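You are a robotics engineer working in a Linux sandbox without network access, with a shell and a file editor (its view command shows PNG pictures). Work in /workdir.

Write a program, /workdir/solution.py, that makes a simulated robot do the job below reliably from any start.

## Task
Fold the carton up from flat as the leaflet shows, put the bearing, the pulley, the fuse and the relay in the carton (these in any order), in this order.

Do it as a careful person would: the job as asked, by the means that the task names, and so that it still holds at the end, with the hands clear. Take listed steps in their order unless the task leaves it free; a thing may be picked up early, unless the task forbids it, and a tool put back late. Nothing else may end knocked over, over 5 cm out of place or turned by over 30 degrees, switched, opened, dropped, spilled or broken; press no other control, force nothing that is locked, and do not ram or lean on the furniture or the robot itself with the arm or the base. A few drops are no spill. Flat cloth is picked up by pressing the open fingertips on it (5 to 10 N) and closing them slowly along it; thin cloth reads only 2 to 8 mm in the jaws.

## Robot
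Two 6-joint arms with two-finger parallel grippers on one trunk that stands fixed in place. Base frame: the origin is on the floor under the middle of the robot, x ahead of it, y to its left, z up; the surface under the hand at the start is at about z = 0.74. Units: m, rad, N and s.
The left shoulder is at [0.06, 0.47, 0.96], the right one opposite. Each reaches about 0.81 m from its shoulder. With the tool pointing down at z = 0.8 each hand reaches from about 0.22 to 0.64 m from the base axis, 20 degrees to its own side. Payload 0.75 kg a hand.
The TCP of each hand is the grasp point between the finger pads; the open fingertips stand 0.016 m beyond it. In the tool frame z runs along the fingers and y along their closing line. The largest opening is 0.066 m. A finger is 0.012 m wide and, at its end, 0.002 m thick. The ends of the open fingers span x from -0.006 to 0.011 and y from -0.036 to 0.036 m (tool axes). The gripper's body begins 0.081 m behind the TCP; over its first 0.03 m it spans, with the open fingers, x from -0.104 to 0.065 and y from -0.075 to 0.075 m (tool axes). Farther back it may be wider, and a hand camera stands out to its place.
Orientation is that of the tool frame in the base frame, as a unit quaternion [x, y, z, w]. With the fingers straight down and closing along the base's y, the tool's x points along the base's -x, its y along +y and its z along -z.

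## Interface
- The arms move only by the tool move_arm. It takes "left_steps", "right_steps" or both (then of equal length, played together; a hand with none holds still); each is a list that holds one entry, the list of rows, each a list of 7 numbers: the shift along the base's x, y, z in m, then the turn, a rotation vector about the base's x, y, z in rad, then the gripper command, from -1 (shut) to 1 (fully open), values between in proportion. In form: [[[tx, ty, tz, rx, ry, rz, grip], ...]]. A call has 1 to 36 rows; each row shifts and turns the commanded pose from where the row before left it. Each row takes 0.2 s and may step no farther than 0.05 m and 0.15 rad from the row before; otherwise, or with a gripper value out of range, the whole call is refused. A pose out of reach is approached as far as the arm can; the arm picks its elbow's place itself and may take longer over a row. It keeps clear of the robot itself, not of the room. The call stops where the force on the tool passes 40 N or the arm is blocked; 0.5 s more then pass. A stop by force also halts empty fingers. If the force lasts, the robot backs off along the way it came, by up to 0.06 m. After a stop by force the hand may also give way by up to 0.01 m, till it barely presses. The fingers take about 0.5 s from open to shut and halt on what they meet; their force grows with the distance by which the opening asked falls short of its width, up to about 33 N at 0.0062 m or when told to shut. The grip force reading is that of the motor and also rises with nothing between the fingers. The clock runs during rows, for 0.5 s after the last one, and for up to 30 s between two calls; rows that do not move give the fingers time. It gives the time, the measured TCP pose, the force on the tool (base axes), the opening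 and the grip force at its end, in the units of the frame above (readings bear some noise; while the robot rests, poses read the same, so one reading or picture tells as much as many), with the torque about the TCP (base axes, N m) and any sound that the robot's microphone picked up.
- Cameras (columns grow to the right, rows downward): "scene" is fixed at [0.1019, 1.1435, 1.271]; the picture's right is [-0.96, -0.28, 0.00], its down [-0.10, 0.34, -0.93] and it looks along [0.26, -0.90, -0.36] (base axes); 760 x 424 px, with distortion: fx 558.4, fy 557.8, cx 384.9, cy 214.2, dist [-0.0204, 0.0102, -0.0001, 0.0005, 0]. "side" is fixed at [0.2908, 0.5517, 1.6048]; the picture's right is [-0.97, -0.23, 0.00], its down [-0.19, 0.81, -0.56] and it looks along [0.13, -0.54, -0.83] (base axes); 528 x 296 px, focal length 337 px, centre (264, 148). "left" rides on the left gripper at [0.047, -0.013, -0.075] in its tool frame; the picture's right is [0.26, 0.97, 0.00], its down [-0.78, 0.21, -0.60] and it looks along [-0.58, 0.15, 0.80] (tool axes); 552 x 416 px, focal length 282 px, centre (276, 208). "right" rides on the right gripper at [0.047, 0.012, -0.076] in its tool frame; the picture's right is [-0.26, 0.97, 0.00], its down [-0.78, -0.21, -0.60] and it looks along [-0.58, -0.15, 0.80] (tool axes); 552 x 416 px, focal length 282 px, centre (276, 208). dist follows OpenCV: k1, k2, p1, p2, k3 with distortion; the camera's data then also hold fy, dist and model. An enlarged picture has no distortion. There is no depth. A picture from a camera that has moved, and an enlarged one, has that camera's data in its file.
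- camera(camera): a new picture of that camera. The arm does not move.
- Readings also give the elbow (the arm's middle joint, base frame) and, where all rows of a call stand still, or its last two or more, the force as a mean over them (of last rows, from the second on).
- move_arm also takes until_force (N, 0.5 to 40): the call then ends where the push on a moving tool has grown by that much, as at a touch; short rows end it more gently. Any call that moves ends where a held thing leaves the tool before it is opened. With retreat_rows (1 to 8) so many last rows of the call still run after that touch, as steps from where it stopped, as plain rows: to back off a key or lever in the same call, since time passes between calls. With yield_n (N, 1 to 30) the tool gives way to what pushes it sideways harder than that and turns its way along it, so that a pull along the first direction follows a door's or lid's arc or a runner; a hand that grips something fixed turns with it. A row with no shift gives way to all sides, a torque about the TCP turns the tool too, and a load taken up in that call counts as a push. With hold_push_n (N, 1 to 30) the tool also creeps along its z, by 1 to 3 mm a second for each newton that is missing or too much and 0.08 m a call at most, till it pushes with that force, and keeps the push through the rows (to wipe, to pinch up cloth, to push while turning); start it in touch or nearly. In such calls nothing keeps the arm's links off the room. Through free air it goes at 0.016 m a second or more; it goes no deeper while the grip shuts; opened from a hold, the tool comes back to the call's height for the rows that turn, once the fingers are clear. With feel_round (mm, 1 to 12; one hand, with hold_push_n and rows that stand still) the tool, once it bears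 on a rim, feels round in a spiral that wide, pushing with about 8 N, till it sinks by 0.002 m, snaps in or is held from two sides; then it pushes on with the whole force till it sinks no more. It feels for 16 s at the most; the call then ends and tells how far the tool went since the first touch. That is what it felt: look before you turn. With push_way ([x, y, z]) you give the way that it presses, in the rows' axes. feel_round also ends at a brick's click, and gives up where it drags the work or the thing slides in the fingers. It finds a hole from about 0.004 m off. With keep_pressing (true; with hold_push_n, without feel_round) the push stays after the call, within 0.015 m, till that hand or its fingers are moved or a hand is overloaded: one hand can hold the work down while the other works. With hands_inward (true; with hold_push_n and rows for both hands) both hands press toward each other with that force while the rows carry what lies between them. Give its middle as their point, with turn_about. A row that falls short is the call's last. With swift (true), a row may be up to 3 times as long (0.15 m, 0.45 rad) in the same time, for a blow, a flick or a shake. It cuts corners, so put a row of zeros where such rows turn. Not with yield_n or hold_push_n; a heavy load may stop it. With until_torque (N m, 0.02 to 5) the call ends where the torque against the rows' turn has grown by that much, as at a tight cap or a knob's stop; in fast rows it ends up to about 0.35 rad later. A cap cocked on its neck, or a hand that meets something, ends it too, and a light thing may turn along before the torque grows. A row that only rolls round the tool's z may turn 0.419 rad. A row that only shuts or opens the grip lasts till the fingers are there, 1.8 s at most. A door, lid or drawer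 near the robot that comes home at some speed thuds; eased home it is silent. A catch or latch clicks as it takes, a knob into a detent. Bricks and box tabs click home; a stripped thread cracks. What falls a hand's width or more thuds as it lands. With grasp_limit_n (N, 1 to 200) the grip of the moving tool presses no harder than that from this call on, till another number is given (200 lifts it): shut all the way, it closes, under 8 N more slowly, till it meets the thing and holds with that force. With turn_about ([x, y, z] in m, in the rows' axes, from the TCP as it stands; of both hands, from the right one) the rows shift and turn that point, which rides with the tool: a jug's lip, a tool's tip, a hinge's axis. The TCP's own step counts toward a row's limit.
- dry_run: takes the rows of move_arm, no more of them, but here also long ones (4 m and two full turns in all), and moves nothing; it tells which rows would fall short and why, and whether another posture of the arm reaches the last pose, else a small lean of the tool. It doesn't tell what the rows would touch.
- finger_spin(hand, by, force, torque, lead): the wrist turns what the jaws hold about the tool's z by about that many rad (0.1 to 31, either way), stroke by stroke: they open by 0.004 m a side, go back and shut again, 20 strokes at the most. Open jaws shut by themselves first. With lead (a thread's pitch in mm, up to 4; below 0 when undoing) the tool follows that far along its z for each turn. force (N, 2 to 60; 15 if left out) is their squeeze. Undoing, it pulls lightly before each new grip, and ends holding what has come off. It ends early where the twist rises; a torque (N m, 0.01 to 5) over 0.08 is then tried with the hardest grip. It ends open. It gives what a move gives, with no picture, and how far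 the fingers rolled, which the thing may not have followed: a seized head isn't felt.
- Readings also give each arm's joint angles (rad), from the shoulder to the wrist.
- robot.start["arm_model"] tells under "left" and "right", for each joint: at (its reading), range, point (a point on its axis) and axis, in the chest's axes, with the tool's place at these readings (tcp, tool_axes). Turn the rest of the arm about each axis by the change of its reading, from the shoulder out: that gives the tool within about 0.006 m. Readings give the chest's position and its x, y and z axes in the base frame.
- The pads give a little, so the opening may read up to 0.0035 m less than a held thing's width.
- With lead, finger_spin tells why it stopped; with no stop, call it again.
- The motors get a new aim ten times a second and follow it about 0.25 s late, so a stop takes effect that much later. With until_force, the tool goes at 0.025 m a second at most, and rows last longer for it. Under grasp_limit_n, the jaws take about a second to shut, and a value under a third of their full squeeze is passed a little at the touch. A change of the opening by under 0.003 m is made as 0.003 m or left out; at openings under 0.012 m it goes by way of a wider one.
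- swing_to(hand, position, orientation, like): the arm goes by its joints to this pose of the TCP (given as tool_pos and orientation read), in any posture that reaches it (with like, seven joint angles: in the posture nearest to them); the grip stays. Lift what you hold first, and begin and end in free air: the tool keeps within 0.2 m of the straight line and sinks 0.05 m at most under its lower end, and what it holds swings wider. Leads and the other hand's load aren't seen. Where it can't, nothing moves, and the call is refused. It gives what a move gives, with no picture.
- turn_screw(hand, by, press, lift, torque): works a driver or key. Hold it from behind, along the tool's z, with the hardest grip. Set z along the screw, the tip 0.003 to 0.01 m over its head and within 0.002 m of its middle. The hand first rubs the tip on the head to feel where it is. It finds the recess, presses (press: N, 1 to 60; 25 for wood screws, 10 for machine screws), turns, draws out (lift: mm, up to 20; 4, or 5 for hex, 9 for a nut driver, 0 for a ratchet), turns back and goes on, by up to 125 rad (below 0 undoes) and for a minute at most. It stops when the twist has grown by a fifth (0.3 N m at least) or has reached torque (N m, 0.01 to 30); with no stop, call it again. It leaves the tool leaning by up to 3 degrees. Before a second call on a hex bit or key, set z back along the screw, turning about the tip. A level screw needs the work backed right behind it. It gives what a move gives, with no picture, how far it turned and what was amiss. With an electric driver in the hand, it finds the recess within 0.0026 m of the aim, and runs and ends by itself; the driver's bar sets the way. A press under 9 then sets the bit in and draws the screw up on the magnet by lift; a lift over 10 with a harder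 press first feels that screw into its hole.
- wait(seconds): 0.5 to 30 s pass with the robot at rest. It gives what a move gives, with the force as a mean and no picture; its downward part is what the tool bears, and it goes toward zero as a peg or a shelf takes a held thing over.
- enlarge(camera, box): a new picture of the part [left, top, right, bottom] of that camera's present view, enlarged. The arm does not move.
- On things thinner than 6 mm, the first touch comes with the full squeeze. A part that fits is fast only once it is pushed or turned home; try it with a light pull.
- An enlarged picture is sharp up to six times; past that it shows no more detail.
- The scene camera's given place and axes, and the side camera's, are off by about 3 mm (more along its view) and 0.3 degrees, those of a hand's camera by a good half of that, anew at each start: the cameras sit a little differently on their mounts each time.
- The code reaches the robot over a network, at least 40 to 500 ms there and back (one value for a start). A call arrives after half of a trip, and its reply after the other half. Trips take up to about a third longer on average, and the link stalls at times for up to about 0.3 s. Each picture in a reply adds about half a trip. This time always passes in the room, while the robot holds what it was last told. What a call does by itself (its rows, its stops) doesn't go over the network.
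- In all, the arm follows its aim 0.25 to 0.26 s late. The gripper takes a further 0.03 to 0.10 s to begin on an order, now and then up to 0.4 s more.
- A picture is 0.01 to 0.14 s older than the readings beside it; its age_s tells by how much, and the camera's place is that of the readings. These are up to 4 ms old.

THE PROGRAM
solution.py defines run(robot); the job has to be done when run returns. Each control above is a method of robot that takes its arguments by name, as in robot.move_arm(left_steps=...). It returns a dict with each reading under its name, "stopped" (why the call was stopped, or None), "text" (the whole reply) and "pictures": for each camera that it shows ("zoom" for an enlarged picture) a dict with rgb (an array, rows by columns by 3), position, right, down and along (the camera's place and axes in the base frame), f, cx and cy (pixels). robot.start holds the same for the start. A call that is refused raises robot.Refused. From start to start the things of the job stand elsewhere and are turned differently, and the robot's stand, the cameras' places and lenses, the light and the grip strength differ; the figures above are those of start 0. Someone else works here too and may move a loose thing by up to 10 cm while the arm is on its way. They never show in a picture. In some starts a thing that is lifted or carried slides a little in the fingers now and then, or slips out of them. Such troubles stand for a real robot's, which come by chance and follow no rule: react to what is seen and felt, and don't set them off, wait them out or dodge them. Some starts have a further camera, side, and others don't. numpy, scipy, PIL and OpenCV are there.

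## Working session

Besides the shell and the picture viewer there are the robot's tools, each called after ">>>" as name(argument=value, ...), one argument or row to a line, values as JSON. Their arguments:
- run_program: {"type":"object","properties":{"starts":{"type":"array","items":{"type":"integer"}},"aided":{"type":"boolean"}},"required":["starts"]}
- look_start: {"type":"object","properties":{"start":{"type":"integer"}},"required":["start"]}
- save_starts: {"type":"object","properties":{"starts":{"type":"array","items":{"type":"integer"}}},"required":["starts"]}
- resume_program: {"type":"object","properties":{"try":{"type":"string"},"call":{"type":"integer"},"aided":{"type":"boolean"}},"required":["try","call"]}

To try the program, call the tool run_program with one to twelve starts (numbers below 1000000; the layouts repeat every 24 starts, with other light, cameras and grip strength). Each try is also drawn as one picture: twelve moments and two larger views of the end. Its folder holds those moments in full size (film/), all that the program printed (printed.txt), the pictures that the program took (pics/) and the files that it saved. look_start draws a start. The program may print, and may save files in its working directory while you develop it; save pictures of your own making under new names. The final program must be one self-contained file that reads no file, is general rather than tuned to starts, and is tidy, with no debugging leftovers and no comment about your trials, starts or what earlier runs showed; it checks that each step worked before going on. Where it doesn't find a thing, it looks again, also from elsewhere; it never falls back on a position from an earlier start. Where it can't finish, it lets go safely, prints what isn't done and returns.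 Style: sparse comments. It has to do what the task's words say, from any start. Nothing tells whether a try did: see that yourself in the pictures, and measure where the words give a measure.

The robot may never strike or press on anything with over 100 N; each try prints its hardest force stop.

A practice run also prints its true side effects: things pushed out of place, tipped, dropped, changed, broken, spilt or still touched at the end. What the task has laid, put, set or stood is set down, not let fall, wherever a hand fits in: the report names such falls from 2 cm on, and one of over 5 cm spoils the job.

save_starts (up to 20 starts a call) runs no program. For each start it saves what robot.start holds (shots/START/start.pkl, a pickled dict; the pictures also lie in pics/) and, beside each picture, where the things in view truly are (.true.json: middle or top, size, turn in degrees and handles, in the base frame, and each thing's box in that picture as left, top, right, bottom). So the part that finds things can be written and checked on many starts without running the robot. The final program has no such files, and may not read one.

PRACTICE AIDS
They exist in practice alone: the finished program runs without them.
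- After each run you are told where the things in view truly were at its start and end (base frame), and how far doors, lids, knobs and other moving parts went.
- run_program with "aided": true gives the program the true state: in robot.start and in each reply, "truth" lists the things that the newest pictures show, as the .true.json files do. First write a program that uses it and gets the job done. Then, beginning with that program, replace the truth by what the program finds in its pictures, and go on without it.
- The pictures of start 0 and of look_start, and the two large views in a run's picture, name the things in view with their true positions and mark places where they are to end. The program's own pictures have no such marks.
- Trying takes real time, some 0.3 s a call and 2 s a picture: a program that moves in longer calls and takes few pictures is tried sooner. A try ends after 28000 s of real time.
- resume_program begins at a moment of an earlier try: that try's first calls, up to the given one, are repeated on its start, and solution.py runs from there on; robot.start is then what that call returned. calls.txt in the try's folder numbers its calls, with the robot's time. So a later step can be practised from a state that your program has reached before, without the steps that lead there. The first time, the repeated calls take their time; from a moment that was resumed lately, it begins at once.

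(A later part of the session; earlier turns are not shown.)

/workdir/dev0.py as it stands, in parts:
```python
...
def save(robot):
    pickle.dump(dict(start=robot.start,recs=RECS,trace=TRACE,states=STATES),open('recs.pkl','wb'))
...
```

>>> run_program(
  starts=[240,241,242,243,244,245,246,247,248,249,250,251],
)

```text
start 240: the program ran to its end; ended at 752 s after 464 calls; force stops 0; side effects: none; picture: runs/103_start240/film.png
truly, at the start (base frame, m): carton middle [0.379, 0.028, 0.741], turned -77.0 degrees; bearing middle [0.432, 0.333, 0.75], turned 131.0 degrees; carton inside top [0.383, 0.029, 0.743], turned -77.0 degrees; pulley middle [0.65, 0.175, 0.755], turned 73.0 degrees; fuse middle [0.265, -0.358, 0.754], turned 30.0 degrees; relay middle [0.457, -0.31, 0.756], turned -82.0 degrees; carton right front ear middle [0.311, -0.141, 0.741], turned to 0.0 degrees (shut 90.0, open 0.0); carton right wall top middle [0.419, -0.148, 0.741], turned to 0.0 degrees (shut 90.0, open 0.0); carton right outer wall middle [0.412, -0.116, 0.741], turned to 0.0 degrees (shut 90.0, open 0.0); carton left outer wall middle [0.346, 0.172, 0.741], turned to 0.0 degrees (shut 90.0, open 0.0); carton right inner wall middle [0.426, -0.179, 0.741], turned to 0.0 degrees (shut 90.0, open 0.0); carton left wall top middle [0.339, 0.203, 0.741], turned to 0.0 degrees (shut 90.0, open 0.0); carton left front ear middle [0.244, 0.15, 0.741], turned to 0.0 degrees (shut 90.0, open 0.0); carton left inner wall middle [0.332, 0.234, 0.741], turned to 0.0 degrees (shut 90.0, open 0.0); carton front wall middle [0.276, 0.004, 0.741], turned to 0.0 degrees (shut 90.0, open 0.0); carton left back ear middle [0.447, 0.197, 0.741], turned to 0.0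 degrees (shut 90.0, open 0.0)
truly, at the end (base frame, m): carton middle [0.397, 0.004, 0.741], turned -87.0 degrees; bearing middle [0.362, 0.06, 0.753], turned 140.0 degrees; carton inside top [0.401, 0.005, 0.743], turned -87.0 degrees; pulley middle [0.424, 0.062, 0.758], turned 81.0 degrees; fuse middle [0.401, -0.056, 0.757], turned 3.0 degrees; relay middle [0.404, 0.003, 0.759], turned 3.0 degrees; carton left wall top middle [0.391, 0.119, 0.799], turned to 93.1 degrees (shut 90.0, open 0.0); carton right wall top middle [0.404, -0.111, 0.799], turned to 92.2 degrees (shut 90.0, open 0.0); carton right outer wall middle [0.405, -0.114, 0.771], turned to 89.5 degrees (shut 90.0, open 0.0); carton left outer wall middle [0.39, 0.123, 0.771], turned to 89.5 degrees (shut 90.0, open 0.0); carton right inner wall middle [0.404, -0.107, 0.771], turned to 87.1 degrees (shut 90.0, open 0.0); carton left inner wall middle [0.391, 0.116, 0.771], turned to 86.2 degrees (shut 90.0, open 0.0); carton right front ear middle [0.362, -0.113, 0.77], turned to 89.6 degrees (shut 90.0, open 0.0); carton left back ear middle [0.433, 0.122, 0.77], turned to 89.6 degrees (shut 90.0, open 0.0); carton left front ear middle [0.348, 0.117, 0.77], turned to 89.6 degrees (shut 90.0, open 0.0); carton right back ear middle [0.447, -0.108, 0.77], turned to 89.6 degrees (shut 90.0, open 0.0)
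truly, parts that move: carton right front ear turns from 90 (shut) to 0 (open) degrees: 0 at the start, -74.9 to 161.3 on the way, 89.6 at the end; carton right wall top turns from 90 (shut) to 0 (open) degrees: 0 at the start, -0.1 to 99.8 on the way, 92.2 at the end; carton right outer wall turns from 90 (shut) to 0 (open) degrees: 0 at the start, -2.8 to 90.4 on the way, 89.5 at the end; carton left outer wall turns from 90 (shut) to 0 (open) degrees: 0 at the start, -0.1 to 90.5 on the way, 89.5 at the end; carton right inner wall turns from 90 (shut) to 0 (open) degrees: 0 at the start, 0 to 109.3 on the way, 87.1 at the end; carton left wall top turns from 90 (shut) to 0 (open) degrees: 0 at the start, 0 to 98.8 on the way, 93.1 at the end; carton left front ear turns from 90 (shut) to 0 (open) degrees: 0 at the start, -74.9 to 161.9 on the way, 89.6 at the end; carton left inner wall turns from 90 (shut) to 0 (open) degrees: 0 at the start, -0.2 to 111.9 on the way, 86.2 at the end
The carton is folded and holds all four parts.

start 241: the program ran to its end; ended at 724 s after 430 calls; force stops 0; side effects: none; picture: runs/103_start241/film.png
truly, at the start (base frame, m): carton middle [0.515, -0.008, 0.741], turned -92.0 degrees; bearing middle [0.648, 0.268, 0.75], turned 8.0 degrees; carton inside top [0.519, -0.008, 0.743], turned -92.0 degrees; pulley middle [0.471, 0.318, 0.755], turned 171.0 degrees; fuse middle [0.408, -0.442, 0.754], turned -135.0 degrees; relay middle [0.593, -0.323, 0.756], turned 159.0 degrees; carton left front ear middle [0.416, 0.146, 0.741], turned to 0.0 degrees (shut 90.0, open 0.0); carton front wall middle [0.409, -0.003, 0.741], turned to 0.0 degrees (shut 90.0, open 0.0); carton left outer wall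 middle [0.521, 0.14, 0.741], turned to 0.0 degrees (shut 90.0, open 0.0); carton left wall top middle [0.522, 0.172, 0.741], turned to 0.0 degrees (shut 90.0, open 0.0); carton left inner wall middle [0.523, 0.204, 0.741], turned to 0.0 degrees (shut 90.0, open 0.0); carton right front ear middle [0.404, -0.153, 0.741], turned to 0.0 degrees (shut 90.0, open 0.0); carton left back ear middle [0.625, 0.137, 0.741], turned to 0.0 degrees (shut 90.0, open 0.0); carton back wall middle [0.62, -0.012, 0.741], turned to 0.0 degrees (shut 90.0, open 0.0); carton right outer wall middle [0.509, -0.155, 0.741], turned to 0.0 degrees (shut 90.0, open 0.0); carton right wall top middle [0.507, -0.187, 0.741], turned to 0.0 degrees (shut 90.0, open 0.0)
truly, at the end (base frame, m): carton middle [0.409, -0.001, 0.741], turned -88.0 degrees; bearing middle [0.372, 0.056, 0.753], turned 32.0 degrees; carton inside top [0.413, -0.001, 0.743], turned -88.0 degrees; pulley middle [0.441, 0.057, 0.758], turned -179.0 degrees; fuse middle [0.407, -0.062, 0.757], turned -179.0 degrees; relay middle [0.398, -0.005, 0.759], turned -179.0 degrees; carton right wall top middle [0.412, -0.116, 0.799], turned to 92.6 degrees (shut 90.0, open 0.0); carton left wall top middle [0.406, 0.114, 0.799], turned to 92.5 degrees (shut 90.0, open 0.0); carton right outer wall middle [0.412, -0.119, 0.771], turned to 89.5 degrees (shut 90.0, open 0.0); carton left outer wall middle [0.406, 0.118, 0.771], turned to 89.5 degrees (shut 90.0, open 0.0); carton right inner wall middle [0.412, -0.112, 0.771], turned to 86.7 degrees (shut 90.0, open 0.0); carton left inner wall middle [0.406, 0.111, 0.771], turned to 86.8 degrees (shut 90.0, open 0.0); carton left back ear middle [0.448, 0.115, 0.77], turned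 to 89.6 degrees (shut 90.0, open 0.0); carton right back ear middle [0.454, -0.115, 0.77], turned to 89.6 degrees (shut 90.0, open 0.0); carton left front ear middle [0.364, 0.113, 0.77], turned to 89.6 degrees (shut 90.0, open 0.0); carton front wall middle [0.332, -0.003, 0.771], turned to 89.3 degrees (shut 90.0, open 0.0)
truly, parts that move: carton left front ear turns from 90 (shut) to 0 (open) degrees: 0 at the start, -75.2 to 160.2 on the way, 89.6 at the end; carton front wall turns from 90 (shut) to 0 (open) degrees: 0 at the start, 0 to 160.4 on the way, 89.3 at the end; carton left outer wall turns from 90 (shut) to 0 (open) degrees: 0 at the start, -0.1 to 90.5 on the way, 89.5 at the end; carton left wall top turns from 90 (shut) to 0 (open) degrees: 0 at the start, 0 to 98.4 on the way, 92.5 at the end; carton left inner wall turns from 90 (shut) to 0 (open) degrees: 0 at the start, -0.3 to 114.1 on the way, 86.8 at the end; carton right front ear turns from 90 (shut) to 0 (open) degrees: 0 at the start, -75.2 to 161.4 on the way, 89.6 at the end; carton left back ear turns from 90 (shut) to 0 (open) degrees: 0 at the start, -66.4 to 163.7 on the way, 89.6 at the end; carton back wall turns from 90 (shut) to 0 (open) degrees: 0 at the start, 0 to 159.1 on the way, 89.3 at the end
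Trying to put the bearing in the carton: the jaws missed the bearing.
The carton is folded and holds all four parts.

start 242: the program ran to its end; ended at 817 s after 426 calls; force stops 0; side effects: none; picture: runs/103_start242/film.png
truly, at the start (base frame, m): carton middle [0.488, 0.025, 0.741], turned -107.0 degrees; bearing middle [0.484, 0.424, 0.75], turned -37.0 degrees; carton inside top [0.492, 0.024, 0.743], turned -107.0 degrees; pulley middle [0.416, 0.273, 0.755], turned 101.0 degrees; fuse middle [0.407, -0.311, 0.754], turned 73.0 degrees; relay middle [0.567, -0.322, 0.756], turned -113.0 degrees; carton left front ear middle [0.431, 0.198, 0.741], turned to 0.0 degrees (shut 90.0, open 0.0); carton front wall middle [0.387, 0.055, 0.741], turned to 0.0 degrees (shut 90.0, open 0.0); carton left outer wall middle [0.53, 0.166, 0.741], turned to 0.0 degrees (shut 90.0, open 0.0); carton left wall top middle [0.539, 0.197, 0.741], turned to 0.0 degrees (shut 90.0, open 0.0); carton left inner wall middle [0.548, 0.228, 0.741], turned to 0.0 degrees (shut 90.0, open 0.0); carton right front ear middle [0.346, -0.089, 0.741], turned to 0.0 degrees (shut 90.0, open 0.0); carton left back ear middle [0.631, 0.139, 0.741], turned to 0.0 degrees (shut 90.0, open 0.0); carton right wall top middle [0.437, -0.147, 0.741], turned to 0.0 degrees (shut 90.0, open 0.0); carton right outer wall middle [0.446, -0.116, 0.741], turned to 0.0 degrees (shut 90.0, open 0.0); carton right inner wall middle [0.428, -0.178, 0.741], turned to 0.0 degrees (shut 90.0, open 0.0)
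truly, at the end (base frame, m): carton middle [0.4, -0.007, 0.741], turned -91.0 degrees; bearing middle [0.365, 0.05, 0.753], turned -32.0 degrees; carton inside top [0.404, -0.007, 0.743], turned -91.0 degrees; pulley middle [0.432, 0.048, 0.758], turned 106.0 degrees; fuse middle [0.396, -0.067, 0.757], turned -1.0 degrees; relay middle [0.392, -0.01, 0.759], turned 179.0 degrees; carton right wall top middle [0.399, -0.122, 0.799], turned to 92.9 degrees (shut 90.0, open 0.0); carton left wall top middle [0.402, 0.108, 0.799], turned to 92.3 degrees (shut 90.0, open 0.0); carton right outer wall middle [0.399, -0.125, 0.771], turned to 89.5 degrees (shut 90.0, open 0.0); carton left outer wall middle [0.402, 0.112, 0.771], turned to 89.5 degrees (shut 90.0, open 0.0); carton right inner wall middle [0.399, -0.118, 0.771], turned to 86.4 degrees (shut 90.0, open 0.0); carton left inner wall middle [0.402, 0.105, 0.771], turned to 87.0 degrees (shut 90.0, open 0.0); carton right front ear middle [0.357, -0.121, 0.77], turned to 89.6 degrees (shut 90.0, open 0.0); carton left front ear middle [0.36, 0.109, 0.77], turned to 89.6 degrees (shut 90.0, open 0.0); carton right back ear middle [0.441, -0.122, 0.77], turned to 89.6 degrees (shut 90.0, open 0.0); carton left back ear middle [0.444, 0.108, 0.77], turned to 89.6 degrees (shut 90.0, open 0.0)
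truly, parts that move: carton left front ear turns from 90 (shut) to 0 (open) degrees: 0 at the start, -75.1 to 166.3 on the way, 89.6 at the end; carton front wall turns from 90 (shut) to 0 (open) degrees: 0 at the start, 0 to 160.3 on the way, 89.4 at the end; carton left outer wall turns from 90 (shut) to 0 (open) degrees: 0 at the start, -0.1 to 90.5 on the way, 89.5 at the end; carton left wall top turns from 90 (shut) to 0 (open) degrees: 0 at the start, 0 to 99.5 on the way, 92.3 at the end; carton left inner wall turns from 90 (shut) to 0 (open) degrees: 0 at the start, -0.1 to 110.1 on the way, 87 at the end; carton right front ear turns from 90 (shut) to 0 (open) degrees: 0 at the start, -75.1 to 158.9 on the way, 89.6 at the end; carton left back ear turns from 90 (shut) to 0 (open) degrees: 0 at the start, -66 to 164.9 on the way, 89.6 at the end; carton right wall top turns from 90 (shut) to 0 (open) degrees: 0 at the start, 0 to 98.7 on the way, 92.9 at the end
The carton is folded and holds all four parts.

start 243: the program ran to its end; ended at 741 s after 433 calls; force stops 0; side effects: none; picture: runs/103_start243/film.png
truly, at the start (base frame, m): carton middle [0.465, -0.056, 0.741], turned -58.0 degrees; bearing middle [0.39, 0.422, 0.75], turned -73.0 degrees; carton inside top [0.468, -0.054, 0.743], turned -58.0 degrees; pulley middle [0.404, 0.302, 0.755], turned 175.0 degrees; fuse middle [0.515, -0.346, 0.754], turned -17.0 degrees; relay middle [0.548, -0.439, 0.756], turned -1.0 degrees; carton left front ear middle [0.296, 0.014, 0.741], turned to 0.0 degrees (shut 90.0, open 0.0); carton left inner wall middle [0.351, 0.122, 0.741], turned to 0.0 degrees (shut 90.0, open 0.0); carton left wall top middle [0.368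, 0.095, 0.741], turned to 0.0 degrees (shut 90.0, open 0.0); carton front wall middle [0.375, -0.113, 0.741], turned to 0.0 degrees (shut 90.0, open 0.0); carton left outer wall middle [0.385, 0.068, 0.741], turned to 0.0 degrees (shut 90.0, open 0.0); carton right front ear middle [0.457, -0.238, 0.741], turned to 0.0 degrees (shut 90.0, open 0.0); carton left back ear middle [0.472, 0.126, 0.741], turned to 0.0 degrees (shut 90.0, open 0.0); carton right outer wall middle [0.544, -0.181, 0.741], turned to 0.0 degrees (shut 90.0, open 0.0); carton right wall top middle [0.561, -0.208, 0.741], turned to 0.0 degrees (shut 90.0, open 0.0); carton right inner wall middle [0.578, -0.235, 0.741], turned to 0.0 degrees (shut 90.0, open 0.0)
truly, at the end (base frame, m): carton middle [0.394, -0.002, 0.741], turned -87.0 degrees; bearing middle [0.357, 0.055, 0.753], turned -69.0 degrees; carton inside top [0.398, -0.001, 0.743], turned -87.0 degrees; pulley middle [0.418, 0.055, 0.758], turned 169.0 degrees; fuse middle [0.396, -0.062, 0.757], turned 4.0 degrees; relay middle [0.403, -0.004, 0.759], turned 4.0 degrees; carton left wall top middle [0.389, 0.113, 0.799], turned to 91.9 degrees (shut 90.0, open 0.0); carton right wall top middle [0.399, -0.117, 0.799], turned to 93.3 degrees (shut 90.0, open 0.0); carton left outer wall middle [0.389, 0.117, 0.771], turned to 89.5 degrees (shut 90.0, open 0.0); carton right outer wall middle [0.4, -0.12, 0.771], turned to 89.5 degrees (shut 90.0, open 0.0); carton left inner wall middle [0.389, 0.11, 0.771], turned to 87.4 degrees (shut 90.0, open 0.0); carton right inner wall middle [0.399, -0.113, 0.771], turned to 86.0 degrees (shut 90.0, open 0.0); carton right front ear middle [0.357, -0.119, 0.77], turned to 89.6 degrees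 (shut 90.0, open 0.0); carton left back ear middle [0.431, 0.115, 0.77], turned to 89.6 degrees (shut 90.0, open 0.0); carton left front ear middle [0.347, 0.111, 0.77], turned to 89.6 degrees (shut 90.0, open 0.0); carton right back ear middle [0.442, -0.115, 0.77], turned to 89.6 degrees (shut 90.0, open 0.0)
truly, parts that move: carton left front ear turns from 90 (shut) to 0 (open) degrees: 0 at the start, -74.3 to 164.6 on the way, 89.6 at the end; carton left inner wall turns from 90 (shut) to 0 (open) degrees: 0 at the start, 0 to 109.8 on the way, 87.4 at the end; carton left wall top turns from 90 (shut) to 0 (open) degrees: 0 at the start, 0 to 99.2 on the way, 91.9 at the end; carton front wall turns from 90 (shut) to 0 (open) degrees: 0 at the start, 0 to 160.2 on the way, 89.3 at the end; carton left outer wall turns from 90 (shut) to 0 (open) degrees: 0 at the start, -0.1 to 90.5 on the way, 89.5 at the end; carton right front ear turns from 90 (shut) to 0 (open) degrees: 0 at the start, -74.3 to 159.9 on the way, 89.6 at the end; carton left back ear turns from 90 (shut) to 0 (open) degrees: 0 at the start, -53.8 to 158.8 on the way, 89.6 at the end; carton right outer wall turns from 90 (shut) to 0 (open) degrees: 0 at the start, -2.9 to 90.5 on the way, 89.5 at the end
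Trying to move the pulley aside: the jaws missed the pulley.
The carton is folded and holds all four parts.

start 244: the program ran to its end; ended at 809 s after 435 calls; force stops 0; side effects: none; picture: runs/103_start244/film.png
truly, at the start (base frame, m): carton middle [0.412, -0.015, 0.741], turned -88.0 degrees; bearing middle [0.458, 0.274, 0.75], turned 107.0 degrees; carton inside top [0.416, -0.014, 0.743], turned -88.0 degrees; pulley middle [0.488, 0.381, 0.755], turned 166.0 degrees; fuse middle [0.283, -0.354, 0.754], turned 149.0 degrees; relay middle [0.627, -0.362, 0.756], turned 27.0 degrees; carton right front ear middle [0.314, -0.168, 0.741], turned to 0.0 degrees (shut 90.0, open 0.0); carton right outer wall middle [0.418, -0.162, 0.741], turned to 0.0 degrees (shut 90.0, open 0.0); carton left front ear middle [0.302, 0.131, 0.741], turned to 0.0 degrees (shut 90.0, open 0.0); carton front wall middle [0.307, -0.019, 0.741], turned to 0.0 degrees (shut 90.0, open 0.0); carton right wall top middle [0.42, -0.194, 0.741], turned to 0.0 degrees (shut 90.0, open 0.0); carton left outer wall middle [0.407, 0.133, 0.741], turned to 0.0 degrees (shut 90.0, open 0.0); carton right inner wall middle [0.421, -0.226, 0.741], turned to 0.0 degrees (shut 90.0, open 0.0); carton left wall top middle [0.405, 0.165, 0.741], turned to 0.0 degrees (shut 90.0, open 0.0); carton left inner wall middle [0.404, 0.197, 0.741], turned to 0.0 degrees (shut 90.0, open 0.0); carton right back ear middle [0.523, -0.16, 0.741], turned to 0.0 degrees (shut 90.0, open 0.0)
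truly, at the end (base frame, m): carton middle [0.393, 0.001, 0.741], turned -86.0 degrees; bearing middle [0.357, 0.058, 0.753], turned 111.0 degrees; carton inside top [0.397, 0.002, 0.743], turned -86.0 degrees; pulley middle [0.422, 0.06, 0.758], turned -179.0 degrees; fuse middle [0.394, -0.058, 0.757], turned -177.0 degrees; relay middle [0.402, 0.002, 0.759], turned 4.0 degrees; carton right wall top middle [0.4, -0.114, 0.799], turned to 91.7 degrees (shut 90.0, open 0.0); carton left wall top middle [0.386, 0.116, 0.799], turned to 92.5 degrees (shut 90.0, open 0.0); carton right outer wall middle [0.401, -0.117, 0.771], turned to 89.5 degrees (shut 90.0, open 0.0); carton left outer wall middle [0.386, 0.12, 0.771], turned to 89.5 degrees (shut 90.0, open 0.0); carton right inner wall middle [0.4, -0.11, 0.771], turned to 87.6 degrees (shut 90.0, open 0.0); carton left inner wall middle [0.386, 0.113, 0.771], turned to 86.8 degrees (shut 90.0, open 0.0); carton right front ear middle [0.358, -0.116, 0.77], turned to 89.6 degrees (shut 90.0, open 0.0); carton left back ear middle [0.428, 0.119, 0.77], turned to 89.6 degrees (shut 90.0, open 0.0); carton right back ear middle [0.442, -0.111, 0.77], turned to 89.6 degrees (shut 90.0, open 0.0); carton left front ear middle [0.344, 0.114, 0.77], turned to 89.6 degrees (shut 90.0, open 0.0)
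truly, parts that move: carton right front ear turns from 90 (shut) to 0 (open) degrees: 0 at the start, -76.3 to 160.3 on the way, 89.6 at the end; carton right outer wall turns from 90 (shut) to 0 (open) degrees: 0 at the start, -2.6 to 90.4 on the way, 89.5 at the end; carton left front ear turns from 90 (shut) to 0 (open) degrees: 0 at the start, -76.3 to 162.8 on the way, 89.6 at the end; carton front wall turns from 90 (shut) to 0 (open) degrees: 0 at the start, 0 to 160.7 on the way, 89.4 at the end; carton right wall top turns from 90 (shut) to 0 (open) degrees: 0 at the start, 0 to 99.5 on the way, 91.7 at the end; carton left outer wall turns from 90 (shut) to 0 (open) degrees: 0 at the start, -0.1 to 90.5 on the way, 89.5 at the end; carton right inner wall turns from 90 (shut) to 0 (open) degrees: 0 at the start, 0 to 112.4 on the way, 87.6 at the end; carton left wall top turns from 90 (shut) to 0 (open) degrees: 0 at the start, 0 to 98.9 on the way, 92.5 at the end
Trying to put the bearing in the carton: stopped in row 5 (left hand): the held thing left the tool.
The carton is folded and holds all four parts.

start 245: the program ran to its end; ended at 912 s after 431 calls; force stops 0; side effects: none; picture: runs/103_start245/film.png
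truly, at the start (base frame, m): carton middle [0.46, 0.031, 0.741], turned -97.0 degrees; bearing middle [0.559, 0.384, 0.75], turned 68.0 degrees; carton inside top [0.464, 0.03, 0.743], turned -97.0 degrees; pulley middle [0.34, 0.299, 0.755], turned -3.0 degrees; fuse middle [0.496, -0.313, 0.754], turned -29.0 degrees; relay middle [0.734, -0.326, 0.756], turned 86.0 degrees; carton right front ear middle [0.337, -0.104, 0.741], turned to 0.0 degrees (shut 90.0, open 0.0); carton right outer wall middle [0.441, -0.115, 0.741], turned to 0.0 degrees (shut 90.0, open 0.0); carton right wall top middle [0.436, -0.147, 0.741], turned to 0.0 degrees (shut 90.0, open 0.0); carton right inner wall middle [0.432, -0.179, 0.741], turned to 0.0 degrees (shut 90.0, open 0.0); carton front wall middle [0.355, 0.045, 0.741], turned to 0.0 degrees (shut 90.0, open 0.0); carton left front ear middle [0.376, 0.193, 0.741], turned to 0.0 degrees (shut 90.0, open 0.0); carton right back ear middle [0.544, -0.131, 0.741], turned to 0.0 degrees (shut 90.0, open 0.0); carton left outer wall middle [0.479, 0.177, 0.741], turned to 0.0 degrees (shut 90.0, open 0.0); carton left wall top middle [0.483, 0.209, 0.741], turned to 0.0 degrees (shut 90.0, open 0.0); carton back wall middle [0.564, 0.017, 0.741], turned to 0.0 degrees (shut 90.0, open 0.0)
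truly, at the end (base frame, m): carton middle [0.398, -0.009, 0.741], turned -89.0 degrees; bearing middle [0.359, 0.045, 0.753], turned 78.0 degrees; carton inside top [0.402, -0.009, 0.743], turned -89.0 degrees; pulley middle [0.425, 0.048, 0.758], turned 8.0 degrees; fuse middle [0.394, -0.068, 0.757], turned 0.0 degrees; relay middle [0.402, -0.012, 0.759], turned 1.0 degrees; carton left wall top middle [0.395, 0.106, 0.799], turned to 91.9 degrees (shut 90.0, open 0.0); carton right wall top middle [0.4, -0.124, 0.799], turned to 92.4 degrees (shut 90.0, open 0.0); carton left outer wall middle [0.395, 0.109, 0.771], turned to 89.5 degrees (shut 90.0, open 0.0); carton right outer wall middle [0.401, -0.128, 0.771], turned to 89.5 degrees (shut 90.0, open 0.0); carton left inner wall middle [0.395, 0.102, 0.771], turned to 87.4 degrees (shut 90.0, open 0.0); carton right inner wall middle [0.4, -0.12, 0.771], turned to 86.9 degrees (shut 90.0, open 0.0); carton right front ear middle [0.358, -0.125, 0.77], turned to 89.6 degrees (shut 90.0, open 0.0); carton left back ear middle [0.437, 0.107, 0.77], turned to 89.6 degrees (shut 90.0, open 0.0); carton left front ear middle [0.353, 0.105, 0.77], turned to 89.6 degrees (shut 90.0, open 0.0); carton right back ear middle [0.442, -0.123, 0.77], turned to 89.6 degrees (shut 90.0, open 0.0)
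truly, parts that move: carton right front ear turns from 90 (shut) to 0 (open) degrees: 0 at the start, -75.6 to 159.5 on the way, 89.6 at the end; carton right outer wall turns from 90 (shut) to 0 (open) degrees: 0 at the start, -2.8 to 90.5 on the way, 89.5 at the end; carton right wall top turns from 90 (shut) to 0 (open) degrees: 0 at the start, 0 to 99.9 on the way, 92.4 at the end; carton right inner wall turns from 90 (shut) to 0 (open) degrees: 0 at the start, 0 to 112.3 on the way, 86.9 at the end; carton front wall turns from 90 (shut) to 0 (open) degrees: 0 at the start, 0 to 160.5 on the way, 89.4 at the end; carton left front ear turns from 90 (shut) to 0 (open) degrees: 0 at the start, -75.6 to 160.8 on the way, 89.6 at the end; carton right back ear turns from 90 (shut) to 0 (open) degrees: 0 at the start, -73 to 164 on the way, 89.6 at the end; carton left outer wall turns from 90 (shut) to 0 (open) degrees: 0 at the start, -0.2 to 90.5 on the way, 89.5 at the end
The carton is folded and holds all four parts.

start 246: the program ran to its end; ended at 790 s after 466 calls; force stops 0; side effects: none; picture: runs/103_start246/film.png
truly, at the start (base frame, m): carton middle [0.473, 0.042, 0.741], turned -106.0 degrees; bearing middle [0.63, 0.309, 0.75], turned 70.0 degrees; carton inside top [0.477, 0.041, 0.743], turned -106.0 degrees; pulley middle [0.53, 0.348, 0.755], turned -167.0 degrees; fuse middle [0.344, -0.254, 0.754], turned -55.0 degrees; relay middle [0.432, -0.324, 0.756], turned 77.0 degrees; carton right front ear middle [0.332, -0.074, 0.741], turned to 0.0 degrees (shut 90.0, open 0.0); carton front wall middle [0.371, 0.071, 0.741], turned to 0.0 degrees (shut 90.0, open 0.0); carton right wall top middle [0.424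, -0.131, 0.741], turned to 0.0 degrees (shut 90.0, open 0.0); carton right outer wall middle [0.433, -0.1, 0.741], turned to 0.0 degrees (shut 90.0, open 0.0); carton right inner wall middle [0.415, -0.162, 0.741], turned to 0.0 degrees (shut 90.0, open 0.0); carton left front ear middle [0.413, 0.214, 0.741], turned to 0.0 degrees (shut 90.0, open 0.0); carton left outer wall middle [0.513, 0.184, 0.741], turned to 0.0 degrees (shut 90.0, open 0.0); carton left wall top middle [0.522, 0.215, 0.741], turned to 0.0 degrees (shut 90.0, open 0.0); carton right back ear middle [0.533, -0.13, 0.741], turned to 0.0 degrees (shut 90.0, open 0.0); carton left inner wall middle [0.531, 0.246, 0.741], turned to 0.0 degrees (shut 90.0, open 0.0)
truly, at the end (base frame, m): carton middle [0.397, 0.011, 0.741], turned -89.0 degrees; bearing middle [0.356, 0.064, 0.753], turned 87.0 degrees; carton inside top [0.401, 0.011, 0.743], turned -89.0 degrees; pulley middle [0.423, 0.066, 0.758], turned -161.0 degrees; fuse middle [0.392, -0.047, 0.757], turned 1.0 degrees; relay middle [0.4, 0.012, 0.759], turned -1.0 degrees; carton right wall top middle [0.399, -0.105, 0.799], turned to 92.6 degrees (shut 90.0, open 0.0); carton left wall top middle [0.394, 0.126, 0.799], turned to 92.5 degrees (shut 90.0, open 0.0); carton right outer wall middle [0.399, -0.108, 0.771], turned to 89.5 degrees (shut 90.0, open 0.0); carton left outer wall middle [0.394, 0.129, 0.771], turned to 89.5 degrees (shut 90.0, open 0.0); carton right inner wall middle [0.399, -0.101, 0.771], turned to 86.7 degrees (shut 90.0, open 0.0); carton left inner wall middle [0.394, 0.122, 0.771], turned to 86.8 degrees (shut 90.0, open 0.0); carton right front ear middle [0.357, -0.105, 0.77], turned to 89.6 degrees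 (shut 90.0, open 0.0); carton left front ear middle [0.352, 0.125, 0.77], turned to 89.6 degrees (shut 90.0, open 0.0); carton left back ear middle [0.437, 0.126, 0.77], turned to 89.6 degrees (shut 90.0, open 0.0); carton right back ear middle [0.441, -0.104, 0.77], turned to 89.6 degrees (shut 90.0, open 0.0)
truly, parts that move: carton right front ear turns from 90 (shut) to 0 (open) degrees: 0 at the start, -60.8 to 161.2 on the way, 89.6 at the end; carton front wall turns from 90 (shut) to 0 (open) degrees: 0 at the start, 0 to 156.7 on the way, 89.3 at the end; carton right wall top turns from 90 (shut) to 0 (open) degrees: 0 at the start, -0.3 to 98.5 on the way, 92.6 at the end; carton right outer wall turns from 90 (shut) to 0 (open) degrees: 0 at the start, -2.1 to 90.5 on the way, 89.5 at the end; carton right inner wall turns from 90 (shut) to 0 (open) degrees: 0 at the start, -0.5 to 112.2 on the way, 86.7 at the end; carton left front ear turns from 90 (shut) to 0 (open) degrees: 0 at the start, -60.8 to 165.9 on the way, 89.6 at the end; carton left outer wall turns from 90 (shut) to 0 (open) degrees: 0 at the start, -0.1 to 90.5 on the way, 89.5 at the end; carton left wall top turns from 90 (shut) to 0 (open) degrees: 0 at the start, 0 to 98.1 on the way, 92.5 at the end
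The carton is folded and holds all four parts.

start 247: the program ran to its end; ended at 857 s after 456 calls; force stops 0; side effects: none; picture: runs/103_start247/film.png
truly, at the start (base frame, m): carton middle [0.424, -0.059, 0.741], turned 86.0 degrees; bearing middle [0.265, 0.394, 0.75], turned -20.0 degrees; carton inside top [0.42, -0.058, 0.743], turned 86.0 degrees; pulley middle [0.443, 0.343, 0.755], turned -75.0 degrees; fuse middle [0.557, -0.304, 0.754], turned -150.0 degrees; relay middle [0.277, -0.263, 0.756], turned -42.0 degrees; carton right inner wall middle [0.44, 0.152, 0.741], turned to 0.0 degrees (shut 90.0, open 0.0); carton right wall top middle [0.438, 0.121, 0.741], turned to 0.0 degrees (shut 90.0, open 0.0); carton right back ear middle [0.331, 0.098, 0.741], turned to 0.0 degrees (shut 90.0, open 0.0); carton right outer wall middle [0.435, 0.088, 0.741], turned to 0.0 degrees (shut 90.0, open 0.0); carton right front ear middle [0.539, 0.083, 0.741], turned to 0.0 degrees (shut 90.0, open 0.0); carton left back ear middle [0.309, -0.2, 0.741], turned to 0.0 degrees (shut 90.0, open 0.0); carton back wall middle [0.319, -0.051, 0.741], turned to 0.0 degrees (shut 90.0, open 0.0); carton left outer wall middle [0.413, -0.206, 0.741], turned to 0.0 degrees (shut 90.0, open 0.0); carton left wall top middle [0.411, -0.238, 0.741], turned to 0.0 degrees (shut 90.0, open 0.0); carton left inner wall middle [0.409, -0.27, 0.741], turned to 0.0 degrees (shut 90.0, open 0.0)
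truly, at the end (base frame, m): carton middle [0.392, -0.004, 0.741], turned 92.0 degrees; bearing middle [0.355, 0.054, 0.753], turned 3.0 degrees; carton inside top [0.388, -0.005, 0.743], turned 92.0 degrees; pulley middle [0.418, 0.056, 0.758], turned -66.0 degrees; fuse middle [0.391, -0.063, 0.757], turned -178.0 degrees; relay middle [0.399, -0.006, 0.759], turned 2.0 degrees; carton left wall top middle [0.397, -0.119, 0.799], turned to 93.1 degrees (shut 90.0, open 0.0); carton right wall top middle [0.387, 0.111, 0.799], turned to 92.3 degrees (shut 90.0, open 0.0); carton left outer wall middle [0.397, -0.123, 0.771], turned to 89.5 degrees (shut 90.0, open 0.0); carton right outer wall middle [0.387, 0.114, 0.771], turned to 89.5 degrees (shut 90.0, open 0.0); carton left inner wall middle [0.397, -0.116, 0.771], turned to 86.2 degrees (shut 90.0, open 0.0); carton left back ear middle [0.355, -0.121, 0.77], turned to 89.6 degrees (shut 90.0, open 0.0); carton right inner wall middle [0.388, 0.107, 0.771], turned to 87.0 degrees (shut 90.0, open 0.0); carton left front ear middle [0.439, -0.118, 0.77], turned to 89.6 degrees (shut 90.0, open 0.0); carton right front ear middle [0.43, 0.112, 0.77], turned to 89.6 degrees (shut 90.0, open 0.0); carton right back ear middle [0.345, 0.109, 0.77], turned to 89.6 degrees (shut 90.0, open 0.0)
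truly, parts that move: carton right inner wall turns from 90 (shut) to 0 (open) degrees: 0 at the start, -0.3 to 111 on the way, 87 at the end; carton right wall top turns from 90 (shut) to 0 (open) degrees: 0 at the start, 0 to 98.7 on the way, 92.3 at the end; carton right back ear turns from 90 (shut) to 0 (open) degrees: 0 at the start, -75.4 to 161.9 on the way, 89.6 at the end; carton right outer wall turns from 90 (shut) to 0 (open) degrees: 0 at the start, -0.1 to 90.4 on the way, 89.5 at the end; carton right front ear turns from 90 (shut) to 0 (open) degrees: 0 at the start, -66.6 to 160.7 on the way, 89.6 at the end; carton left back ear turns from 90 (shut) to 0 (open) degrees: 0 at the start, -75.4 to 161.7 on the way, 89.6 at the end; carton back wall turns from 90 (shut) to 0 (open) degrees: 0 at the start, 0 to 160.4 on the way, 89.4 at the end; carton left outer wall turns from 90 (shut) to 0 (open) degrees: 0 at the start, -2.4 to 90.5 on the way, 89.5 at the end
The carton is folded and holds all four parts.

start 248: the program ran to its end; ended at 719 s after 432 calls; force stops 0; side effects: none; picture: runs/103_start248/film.png
truly, at the start (base frame, m): carton middle [0.444, 0.073, 0.741], turned 90.0 degrees; bearing middle [0.476, 0.395, 0.75], turned 97.0 degrees; carton inside top [0.44, 0.073, 0.743], turned 90.0 degrees; pulley middle [0.643, 0.161, 0.755], turned -118.0 degrees; fuse middle [0.393, -0.399, 0.754], turned -10.0 degrees; relay middle [0.546, -0.268, 0.756], turned -18.0 degrees; carton left back ear middle [0.341, -0.077, 0.741], turned to 0.0 degrees (shut 90.0, open 0.0); carton left inner wall middle [0.446, -0.138, 0.741], turned to 0.0 degrees (shut 90.0, open 0.0); carton left wall top middle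 [0.445, -0.107, 0.741], turned to 0.0 degrees (shut 90.0, open 0.0); carton left outer wall middle [0.445, -0.074, 0.741], turned to 0.0 degrees (shut 90.0, open 0.0); carton right back ear middle [0.339, 0.222, 0.741], turned to 0.0 degrees (shut 90.0, open 0.0); carton back wall middle [0.338, 0.072, 0.741], turned to 0.0 degrees (shut 90.0, open 0.0); carton right outer wall middle [0.443, 0.221, 0.741], turned to 0.0 degrees (shut 90.0, open 0.0); carton right wall top middle [0.443, 0.253, 0.741], turned to 0.0 degrees (shut 90.0, open 0.0); carton right inner wall middle [0.442, 0.285, 0.741], turned to 0.0 degrees (shut 90.0, open 0.0); carton left front ear middle [0.549, -0.075, 0.741], turned to 0.0 degrees (shut 90.0, open 0.0)
truly, at the end (base frame, m): carton middle [0.409, 0.007, 0.741], turned 92.0 degrees; bearing middle [0.371, 0.062, 0.753], turned 109.0 degrees; carton inside top [0.405, 0.007, 0.743], turned 92.0 degrees; pulley middle [0.438, 0.064, 0.758], turned -111.0 degrees; fuse middle [0.405, -0.054, 0.757], turned 1.0 degrees; relay middle [0.414, 0.002, 0.759], turned 2.0 degrees; carton right wall top middle [0.406, 0.122, 0.799], turned to 91.5 degrees (shut 90.0, open 0.0); carton left wall top middle [0.413, -0.108, 0.799], turned to 93.1 degrees (shut 90.0, open 0.0); carton right outer wall middle [0.406, 0.125, 0.771], turned to 89.5 degrees (shut 90.0, open 0.0); carton left outer wall middle [0.413, -0.112, 0.771], turned to 89.5 degrees (shut 90.0, open 0.0); carton right inner wall middle [0.406, 0.118, 0.771], turned to 87.7 degrees (shut 90.0, open 0.0); carton left inner wall middle [0.412, -0.104, 0.771], turned to 86.2 degrees (shut 90.0, open 0.0); carton left back ear middle [0.37, -0.109, 0.77], turned to 89.6 degrees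 (shut 90.0, open 0.0); carton right front ear middle [0.448, 0.123, 0.77], turned to 89.6 degrees (shut 90.0, open 0.0); carton right back ear middle [0.364, 0.121, 0.77], turned to 89.6 degrees (shut 90.0, open 0.0); carton left front ear middle [0.455, -0.107, 0.77], turned to 89.6 degrees (shut 90.0, open 0.0)
truly, parts that move: carton left back ear turns from 90 (shut) to 0 (open) degrees: 0 at the start, -74.8 to 160.9 on the way, 89.6 at the end; carton left inner wall turns from 90 (shut) to 0 (open) degrees: 0 at the start, 0 to 112.6 on the way, 86.2 at the end; carton left wall top turns from 90 (shut) to 0 (open) degrees: 0 at the start, 0 to 98.7 on the way, 93.1 at the end; carton left outer wall turns from 90 (shut) to 0 (open) degrees: 0 at the start, -2 to 90.4 on the way, 89.5 at the end; carton right back ear turns from 90 (shut) to 0 (open) degrees: 0 at the start, -74.8 to 162.3 on the way, 89.6 at the end; carton back wall turns from 90 (shut) to 0 (open) degrees: 0 at the start, 0 to 160.2 on the way, 89.3 at the end; carton right outer wall turns from 90 (shut) to 0 (open) degrees: 0 at the start, -0.1 to 90.5 on the way, 89.5 at the end; carton right wall top turns from 90 (shut) to 0 (open) degrees: 0 at the start, 0 to 98.1 on the way, 91.5 at the end
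The carton is folded and holds all four parts.

start 249: the program ran to its end; ended at 873 s after 466 calls; force stops 0; side effects: none; picture: runs/103_start249/film.png
truly, at the start (base frame, m): carton middle [0.457, 0.055, 0.741], turned 105.0 degrees; bearing middle [0.325, 0.465, 0.75], turned 128.0 degrees; carton inside top [0.453, 0.054, 0.743], turned 105.0 degrees; pulley middle [0.439, 0.418, 0.755], turned 60.0 degrees; fuse middle [0.346, -0.43, 0.754], turned -28.0 degrees; relay middle [0.585, -0.326, 0.756], turned -21.0 degrees; carton right inner wall middle [0.402, 0.259, 0.741], turned to 0.0 degrees (shut 90.0, open 0.0); carton right wall top middle [0.41, 0.229, 0.741], turned to 0.0 degrees (shut 90.0, open 0.0); carton right outer wall middle [0.418, 0.197, 0.741], turned to 0.0 degrees (shut 90.0, open 0.0); carton right front ear middle [0.519, 0.226, 0.741], turned to 0.0 degrees (shut 90.0, open 0.0); carton right back ear middle [0.317, 0.172, 0.741], turned to 0.0 degrees (shut 90.0, open 0.0); carton front wall middle [0.559, 0.082, 0.741], turned to 0.0 degrees (shut 90.0, open 0.0); carton back wall middle [0.354, 0.027, 0.741], turned to 0.0 degrees (shut 90.0, open 0.0); carton left back ear middle [0.395, -0.117, 0.741], turned to 0.0 degrees (shut 90.0, open 0.0); leaflet middle [0.722, 0.108, 0.873], turned -86.0 degrees; carton left outer wall middle [0.495, -0.088, 0.741], turned to 0.0 degrees (shut 90.0, open 0.0)
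truly, at the end (base frame, m): carton middle [0.392, 0.001, 0.741], turned 95.0 degrees; bearing middle [0.349, 0.053, 0.753], turned 140.0 degrees; carton inside top [0.388, 0.0, 0.743], turned 95.0 degrees; pulley middle [0.413, 0.059, 0.758], turned 74.0 degrees; fuse middle [0.392, -0.058, 0.757], turned 6.0 degrees; relay middle [0.395, 0.0, 0.759], turned 4.0 degrees; carton left wall top middle [0.402, -0.114, 0.799], turned to 92.6 degrees (shut 90.0, open 0.0); carton right wall top middle [0.382, 0.115, 0.799], turned to 91.4 degrees (shut 90.0, open 0.0); carton left outer wall middle [0.402, -0.117, 0.771], turned to 89.5 degrees (shut 90.0, open 0.0); carton right outer wall middle [0.381, 0.119, 0.771], turned to 89.5 degrees (shut 90.0, open 0.0); carton right inner wall middle [0.382, 0.112, 0.771], turned to 87.9 degrees (shut 90.0, open 0.0); carton left inner wall middle [0.402, -0.11, 0.771], turned to 86.7 degrees (shut 90.0, open 0.0); carton right front ear middle [0.424, 0.119, 0.77], turned to 89.6 degrees (shut 90.0, open 0.0); carton left back ear middle [0.36, -0.118, 0.77], turned to 89.6 degrees (shut 90.0, open 0.0); carton left front ear middle [0.444, -0.11, 0.77], turned to 89.6 degrees (shut 90.0, open 0.0); carton right back ear middle [0.34, 0.112, 0.77], turned to 89.6 degrees (shut 90.0, open 0.0)
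truly, parts that move: carton right inner wall turns from 90 (shut) to 0 (open) degrees: 0 at the start, -0.3 to 112 on the way, 87.9 at the end; carton right wall top turns from 90 (shut) to 0 (open) degrees: 0 at the start, -0.4 to 99.4 on the way, 91.4 at the end; carton right outer wall turns from 90 (shut) to 0 (open) degrees: 0 at the start, -0.1 to 90.5 on the way, 89.5 at the end; carton right front ear turns from 90 (shut) to 0 (open) degrees: 0 at the start, -63.9 to 160.6 on the way, 89.6 at the end; carton right back ear turns from 90 (shut) to 0 (open) degrees: 0 at the start, -74 to 163 on the way, 89.6 at the end; carton front wall turns from 90 (shut) to 0 (open) degrees: 0 at the start, 0 to 157.7 on the way, 89.3 at the end; carton back wall turns from 90 (shut) to 0 (open) degrees: 0 at the start, 0 to 160 on the way, 89.3 at the end; carton left back ear turns from 90 (shut) to 0 (open) degrees: 0 at the start, -74 to 159.9 on the way, 89.6 at the end
Trying to raise the back wall: the wall sprang too far back.
Trying to put the relay in the carton: the jaws missed the relay.
Trying to put the fuse in the carton: stopped in row 6 (right hand): the held thing left the tool.
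The carton is folded and holds all four parts.

start 250: the program ran to its end; ended at 845 s after 462 calls; force stops 0; side effects: none; picture: runs/103_start250/film.png
truly, at the start (base frame, m): carton middle [0.411, -0.012, 0.741], turned -109.0 degrees; bearing middle [0.311, 0.418, 0.75], turned -43.0 degrees; carton inside top [0.414, -0.013, 0.743], turned -109.0 degrees; pulley middle [0.347, 0.306, 0.755], turned -117.0 degrees; fuse middle [0.392, -0.296, 0.754], turned -19.0 degrees; relay middle [0.589, -0.386, 0.756], turned 122.0 degrees; carton right outer wall middle [0.363, -0.152, 0.741], turned to 0.0 degrees (shut 90.0, open 0.0); carton right front ear middle [0.264, -0.12, 0.741], turned to 0.0 degrees (shut 90.0, open 0.0); carton right wall top middle [0.353, -0.182, 0.741], turned to 0.0 degrees (shut 90.0, open 0.0); carton left front ear middle [0.36, 0.163, 0.741], turned to 0.0 degrees (shut 90.0, open 0.0); carton right inner wall middle [0.342, -0.213, 0.741], turned to 0.0 degrees (shut 90.0, open 0.0); carton front wall middle [0.311, 0.022, 0.741], turned to 0.0 degrees (shut 90.0, open 0.0); carton left outer wall middle [0.458, 0.127, 0.741], turned to 0.0 degrees (shut 90.0, open 0.0); carton right back ear middle [0.461, -0.187, 0.741], turned to 0.0 degrees (shut 90.0, open 0.0); carton left wall top middle [0.469, 0.158, 0.741], turned to 0.0 degrees (shut 90.0, open 0.0); carton left inner wall middle [0.479, 0.188, 0.741], turned to 0.0 degrees (shut 90.0, open 0.0)
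truly, at the end (base frame, m): carton middle [0.404, 0.008, 0.741], turned -87.0 degrees; bearing middle [0.365, 0.064, 0.753], turned -28.0 degrees; carton inside top [0.408, 0.008, 0.743], turned -87.0 degrees; pulley middle [0.431, 0.064, 0.758], turned -103.0 degrees; fuse middle [0.398, -0.048, 0.757], turned 3.0 degrees; relay middle [0.393, 0.007, 0.759], turned -175.0 degrees; carton right wall top middle [0.411, -0.107, 0.799], turned to 93.0 degrees (shut 90.0, open 0.0); carton left wall top middle [0.397, 0.123, 0.799], turned to 92.0 degrees (shut 90.0, open 0.0); carton right outer wall middle [0.411, -0.111, 0.771], turned to 89.5 degrees (shut 90.0, open 0.0); carton left outer wall middle [0.397, 0.126, 0.771], turned to 89.5 degrees (shut 90.0, open 0.0); carton right inner wall middle [0.411, -0.104, 0.771], turned to 86.3 degrees (shut 90.0, open 0.0); carton right front ear middle [0.369, -0.11, 0.77], turned to 89.6 degrees (shut 90.0, open 0.0); carton right back ear middle [0.453, -0.105, 0.77], turned to 89.6 degrees (shut 90.0, open 0.0); carton left inner wall middle [0.397, 0.119, 0.771], turned to 87.3 degrees (shut 90.0, open 0.0); carton left back ear middle [0.439, 0.125, 0.77], turned to 89.6 degrees (shut 90.0, open 0.0); carton left front ear middle [0.355, 0.12, 0.77], turned to 89.6 degrees (shut 90.0, open 0.0)
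truly, parts that move: carton right outer wall turns from 90 (shut) to 0 (open) degrees: 0 at the start, -2.3 to 90.5 on the way, 89.5 at the end; carton right front ear turns from 90 (shut) to 0 (open) degrees: 0 at the start, -71.7 to 163.8 on the way, 89.6 at the end; carton right wall top turns from 90 (shut) to 0 (open) degrees: 0 at the start, 0 to 99.7 on the way, 93 at the end; carton left front ear turns from 90 (shut) to 0 (open) degrees: 0 at the start, -71.7 to 161.1 on the way, 89.6 at the end; carton right inner wall turns from 90 (shut) to 0 (open) degrees: 0 at the start, 0 to 110 on the way, 86.3 at the end; carton front wall turns from 90 (shut) to 0 (open) degrees: 0 at the start, 0 to 159.6 on the way, 89.3 at the end; carton left outer wall turns from 90 (shut) to 0 (open) degrees: 0 at the start, -0.1 to 90.5 on the way, 89.5 at the end; carton right back ear turns from 90 (shut) to 0 (open) degrees: 0 at the start, -62.9 to 161 on the way, 89.6 at the end
Trying to raise the back wall: the wall sprang too far back.
The carton is folded and holds all four parts.

start 251: the program ran to its end; ended at 744 s after 432 calls; force stops 0; side effects: none; picture: runs/103_start251/film.png
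truly, at the start (base frame, m): carton middle [0.491, -0.047, 0.741], turned 97.0 degrees; bearing middle [0.455, 0.407, 0.75], turned 85.0 degrees; carton inside top [0.487, -0.048, 0.743], turned 97.0 degrees; pulley middle [0.501, 0.31, 0.755], turned 110.0 degrees; fuse middle [0.485, -0.372, 0.754], turned 13.0 degrees; relay middle [0.371, -0.32, 0.756], turned -169.0 degrees; carton left back ear middle [0.405, -0.208, 0.741], turned to 0.0 degrees (shut 90.0, open 0.0); carton left outer wall middle [0.509, -0.194, 0.741], turned to 0.0 degrees (shut 90.0, open 0.0); carton left wall top middle [0.512, -0.226, 0.741], turned to 0.0 degrees (shut 90.0, open 0.0); carton left inner wall middle [0.516, -0.257, 0.741], turned to 0.0 degrees (shut 90.0, open 0.0); carton back wall middle [0.386, -0.06, 0.741], turned to 0.0 degrees (shut 90.0, open 0.0); carton left front ear middle [0.612, -0.183, 0.741], turned to 0.0 degrees (shut 90.0, open 0.0); carton right back ear middle [0.37, 0.089, 0.741], turned to 0.0 degrees (shut 90.0, open 0.0); carton front wall middle [0.596, -0.035, 0.741], turned to 0.0 degrees (shut 90.0, open 0.0); carton right outer wall middle [0.474, 0.099, 0.741], turned to 0.0 degrees (shut 90.0, open 0.0); carton right wall top middle [0.47, 0.131, 0.741], turned to 0.0 degrees (shut 90.0, open 0.0)
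truly, at the end (base frame, m): carton middle [0.405, -0.002, 0.741], turned 89.0 degrees; bearing middle [0.371, 0.055, 0.753], turned 93.0 degrees; carton inside top [0.401, -0.002, 0.743], turned 89.0 degrees; pulley middle [0.436, 0.053, 0.758], turned 116.0 degrees; fuse middle [0.394, -0.061, 0.757], turned -1.0 degrees; relay middle [0.391, -0.004, 0.759], turned 178.0 degrees; carton right wall top middle [0.408, 0.113, 0.799], turned to 92.0 degrees (shut 90.0, open 0.0); carton left wall top middle [0.403, -0.117, 0.799], turned to 92.5 degrees (shut 90.0, open 0.0); carton right outer wall middle [0.408, 0.117, 0.771], turned to 89.5 degrees (shut 90.0, open 0.0); carton left outer wall middle [0.403, -0.12, 0.771], turned to 89.5 degrees (shut 90.0, open 0.0); carton right inner wall middle [0.408, 0.109, 0.771], turned to 87.3 degrees (shut 90.0, open 0.0); carton right back ear middle [0.366, 0.114, 0.77], turned to 89.6 degrees (shut 90.0, open 0.0); carton left inner wall middle [0.403, -0.113, 0.771], turned to 86.8 degrees (shut 90.0, open 0.0); carton right front ear middle [0.45, 0.112, 0.77], turned to 89.6 degrees (shut 90.0, open 0.0); carton left back ear middle [0.36, -0.116, 0.77], turned to 89.6 degrees (shut 90.0, open 0.0); carton left front ear middle [0.445, -0.118, 0.77], turned to 89.6 degrees (shut 90.0, open 0.0)
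truly, parts that move: carton left back ear turns from 90 (shut) to 0 (open) degrees: 0 at the start, -73.2 to 159 on the way, 89.6 at the end; carton left outer wall turns from 90 (shut) to 0 (open) degrees: 0 at the start, -1.6 to 90.5 on the way, 89.5 at the end; carton left wall top turns from 90 (shut) to 0 (open) degrees: 0 at the start, 0 to 99.8 on the way, 92.5 at the end; carton left inner wall turns from 90 (shut) to 0 (open) degrees: 0 at the start, 0 to 110.1 on the way, 86.8 at the end; carton back wall turns from 90 (shut) to 0 (open) degrees: 0 at the start, -0.1 to 159.8 on the way, 89.3 at the end; carton left front ear turns from 90 (shut) to 0 (open) degrees: 0 at the start, -69.4 to 162.6 on the way, 89.6 at the end; carton right back ear turns from 90 (shut) to 0 (open) degrees: 0 at the start, -73.2 to 172 on the way, 89.6 at the end; carton front wall turns from 90 (shut) to 0 (open) degrees: 0 at the start, 0 to 158.8 on the way, 89.3 at the end
The carton is folded and holds all four parts.
```

```bash
cd /workdir && cmp solution.py runs/103_start251/solution.py && cmp solution.py runs/101_start228/solution.py && echo "final = tested"; grep -H Trying runs/101_*/printed.txt runs/103_*/printed.txt; python3 - <<'E'
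from PIL import Image, ImageDraw
import glob
ds=sorted(glob.glob('runs/101_*'))+sorted(glob.glob('runs/103_*'))
im=Image.new('RGB',(6*300,4*260))
for i,d in enumerate(ds):
    f=sorted(glob.glob(d+'/pics/*_right.png'))[-1]
    p=Image.open(f).convert('RGB').crop((60,0,500,380)).resize((300,260))
    ImageDraw.Draw(p).text((4,4),d[-3:],fill=(255,255,0))
    im.paste(p,((i%6)*300,(i//6)*260))
im.save('/tmp/ends.png')
E
```

```text
final = tested
runs/101_start232/printed.txt:Trying to put the bearing in the carton: stopped in row 6 (left hand): the held thing left the tool.
runs/101_start232/printed.txt:Trying to put the pulley in the carton: stopped in row 5 (left hand): the held thing left the tool.
runs/101_start233/printed.txt:Trying to raise the back wall: the wall sprang too far back.
runs/101_start236/printed.txt:Trying to roll the left end over: the end slips off the finger.
runs/101_start238/printed.txt:Trying to move the bearing aside: the jaws missed the bearing.
runs/103_start241/printed.txt:Trying to put the bearing in the carton: the jaws missed the bearing.
runs/103_start243/printed.txt:Trying to move the pulley aside: the jaws missed the pulley.
runs/103_start244/printed.txt:Trying to put the bearing in the carton: stopped in row 5 (left hand): the held thing left the tool.
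runs/103_start249/printed.txt:Trying to raise the back wall: the wall sprang too far back.
runs/103_start249/printed.txt:Trying to put the relay in the carton: the jaws missed the relay.
runs/103_start249/printed.txt:Trying to put the fuse in the carton: stopped in row 6 (right hand): the held thing left the tool.
runs/103_start250/printed.txt:Trying to raise the back wall: the wall sprang too far back.
```

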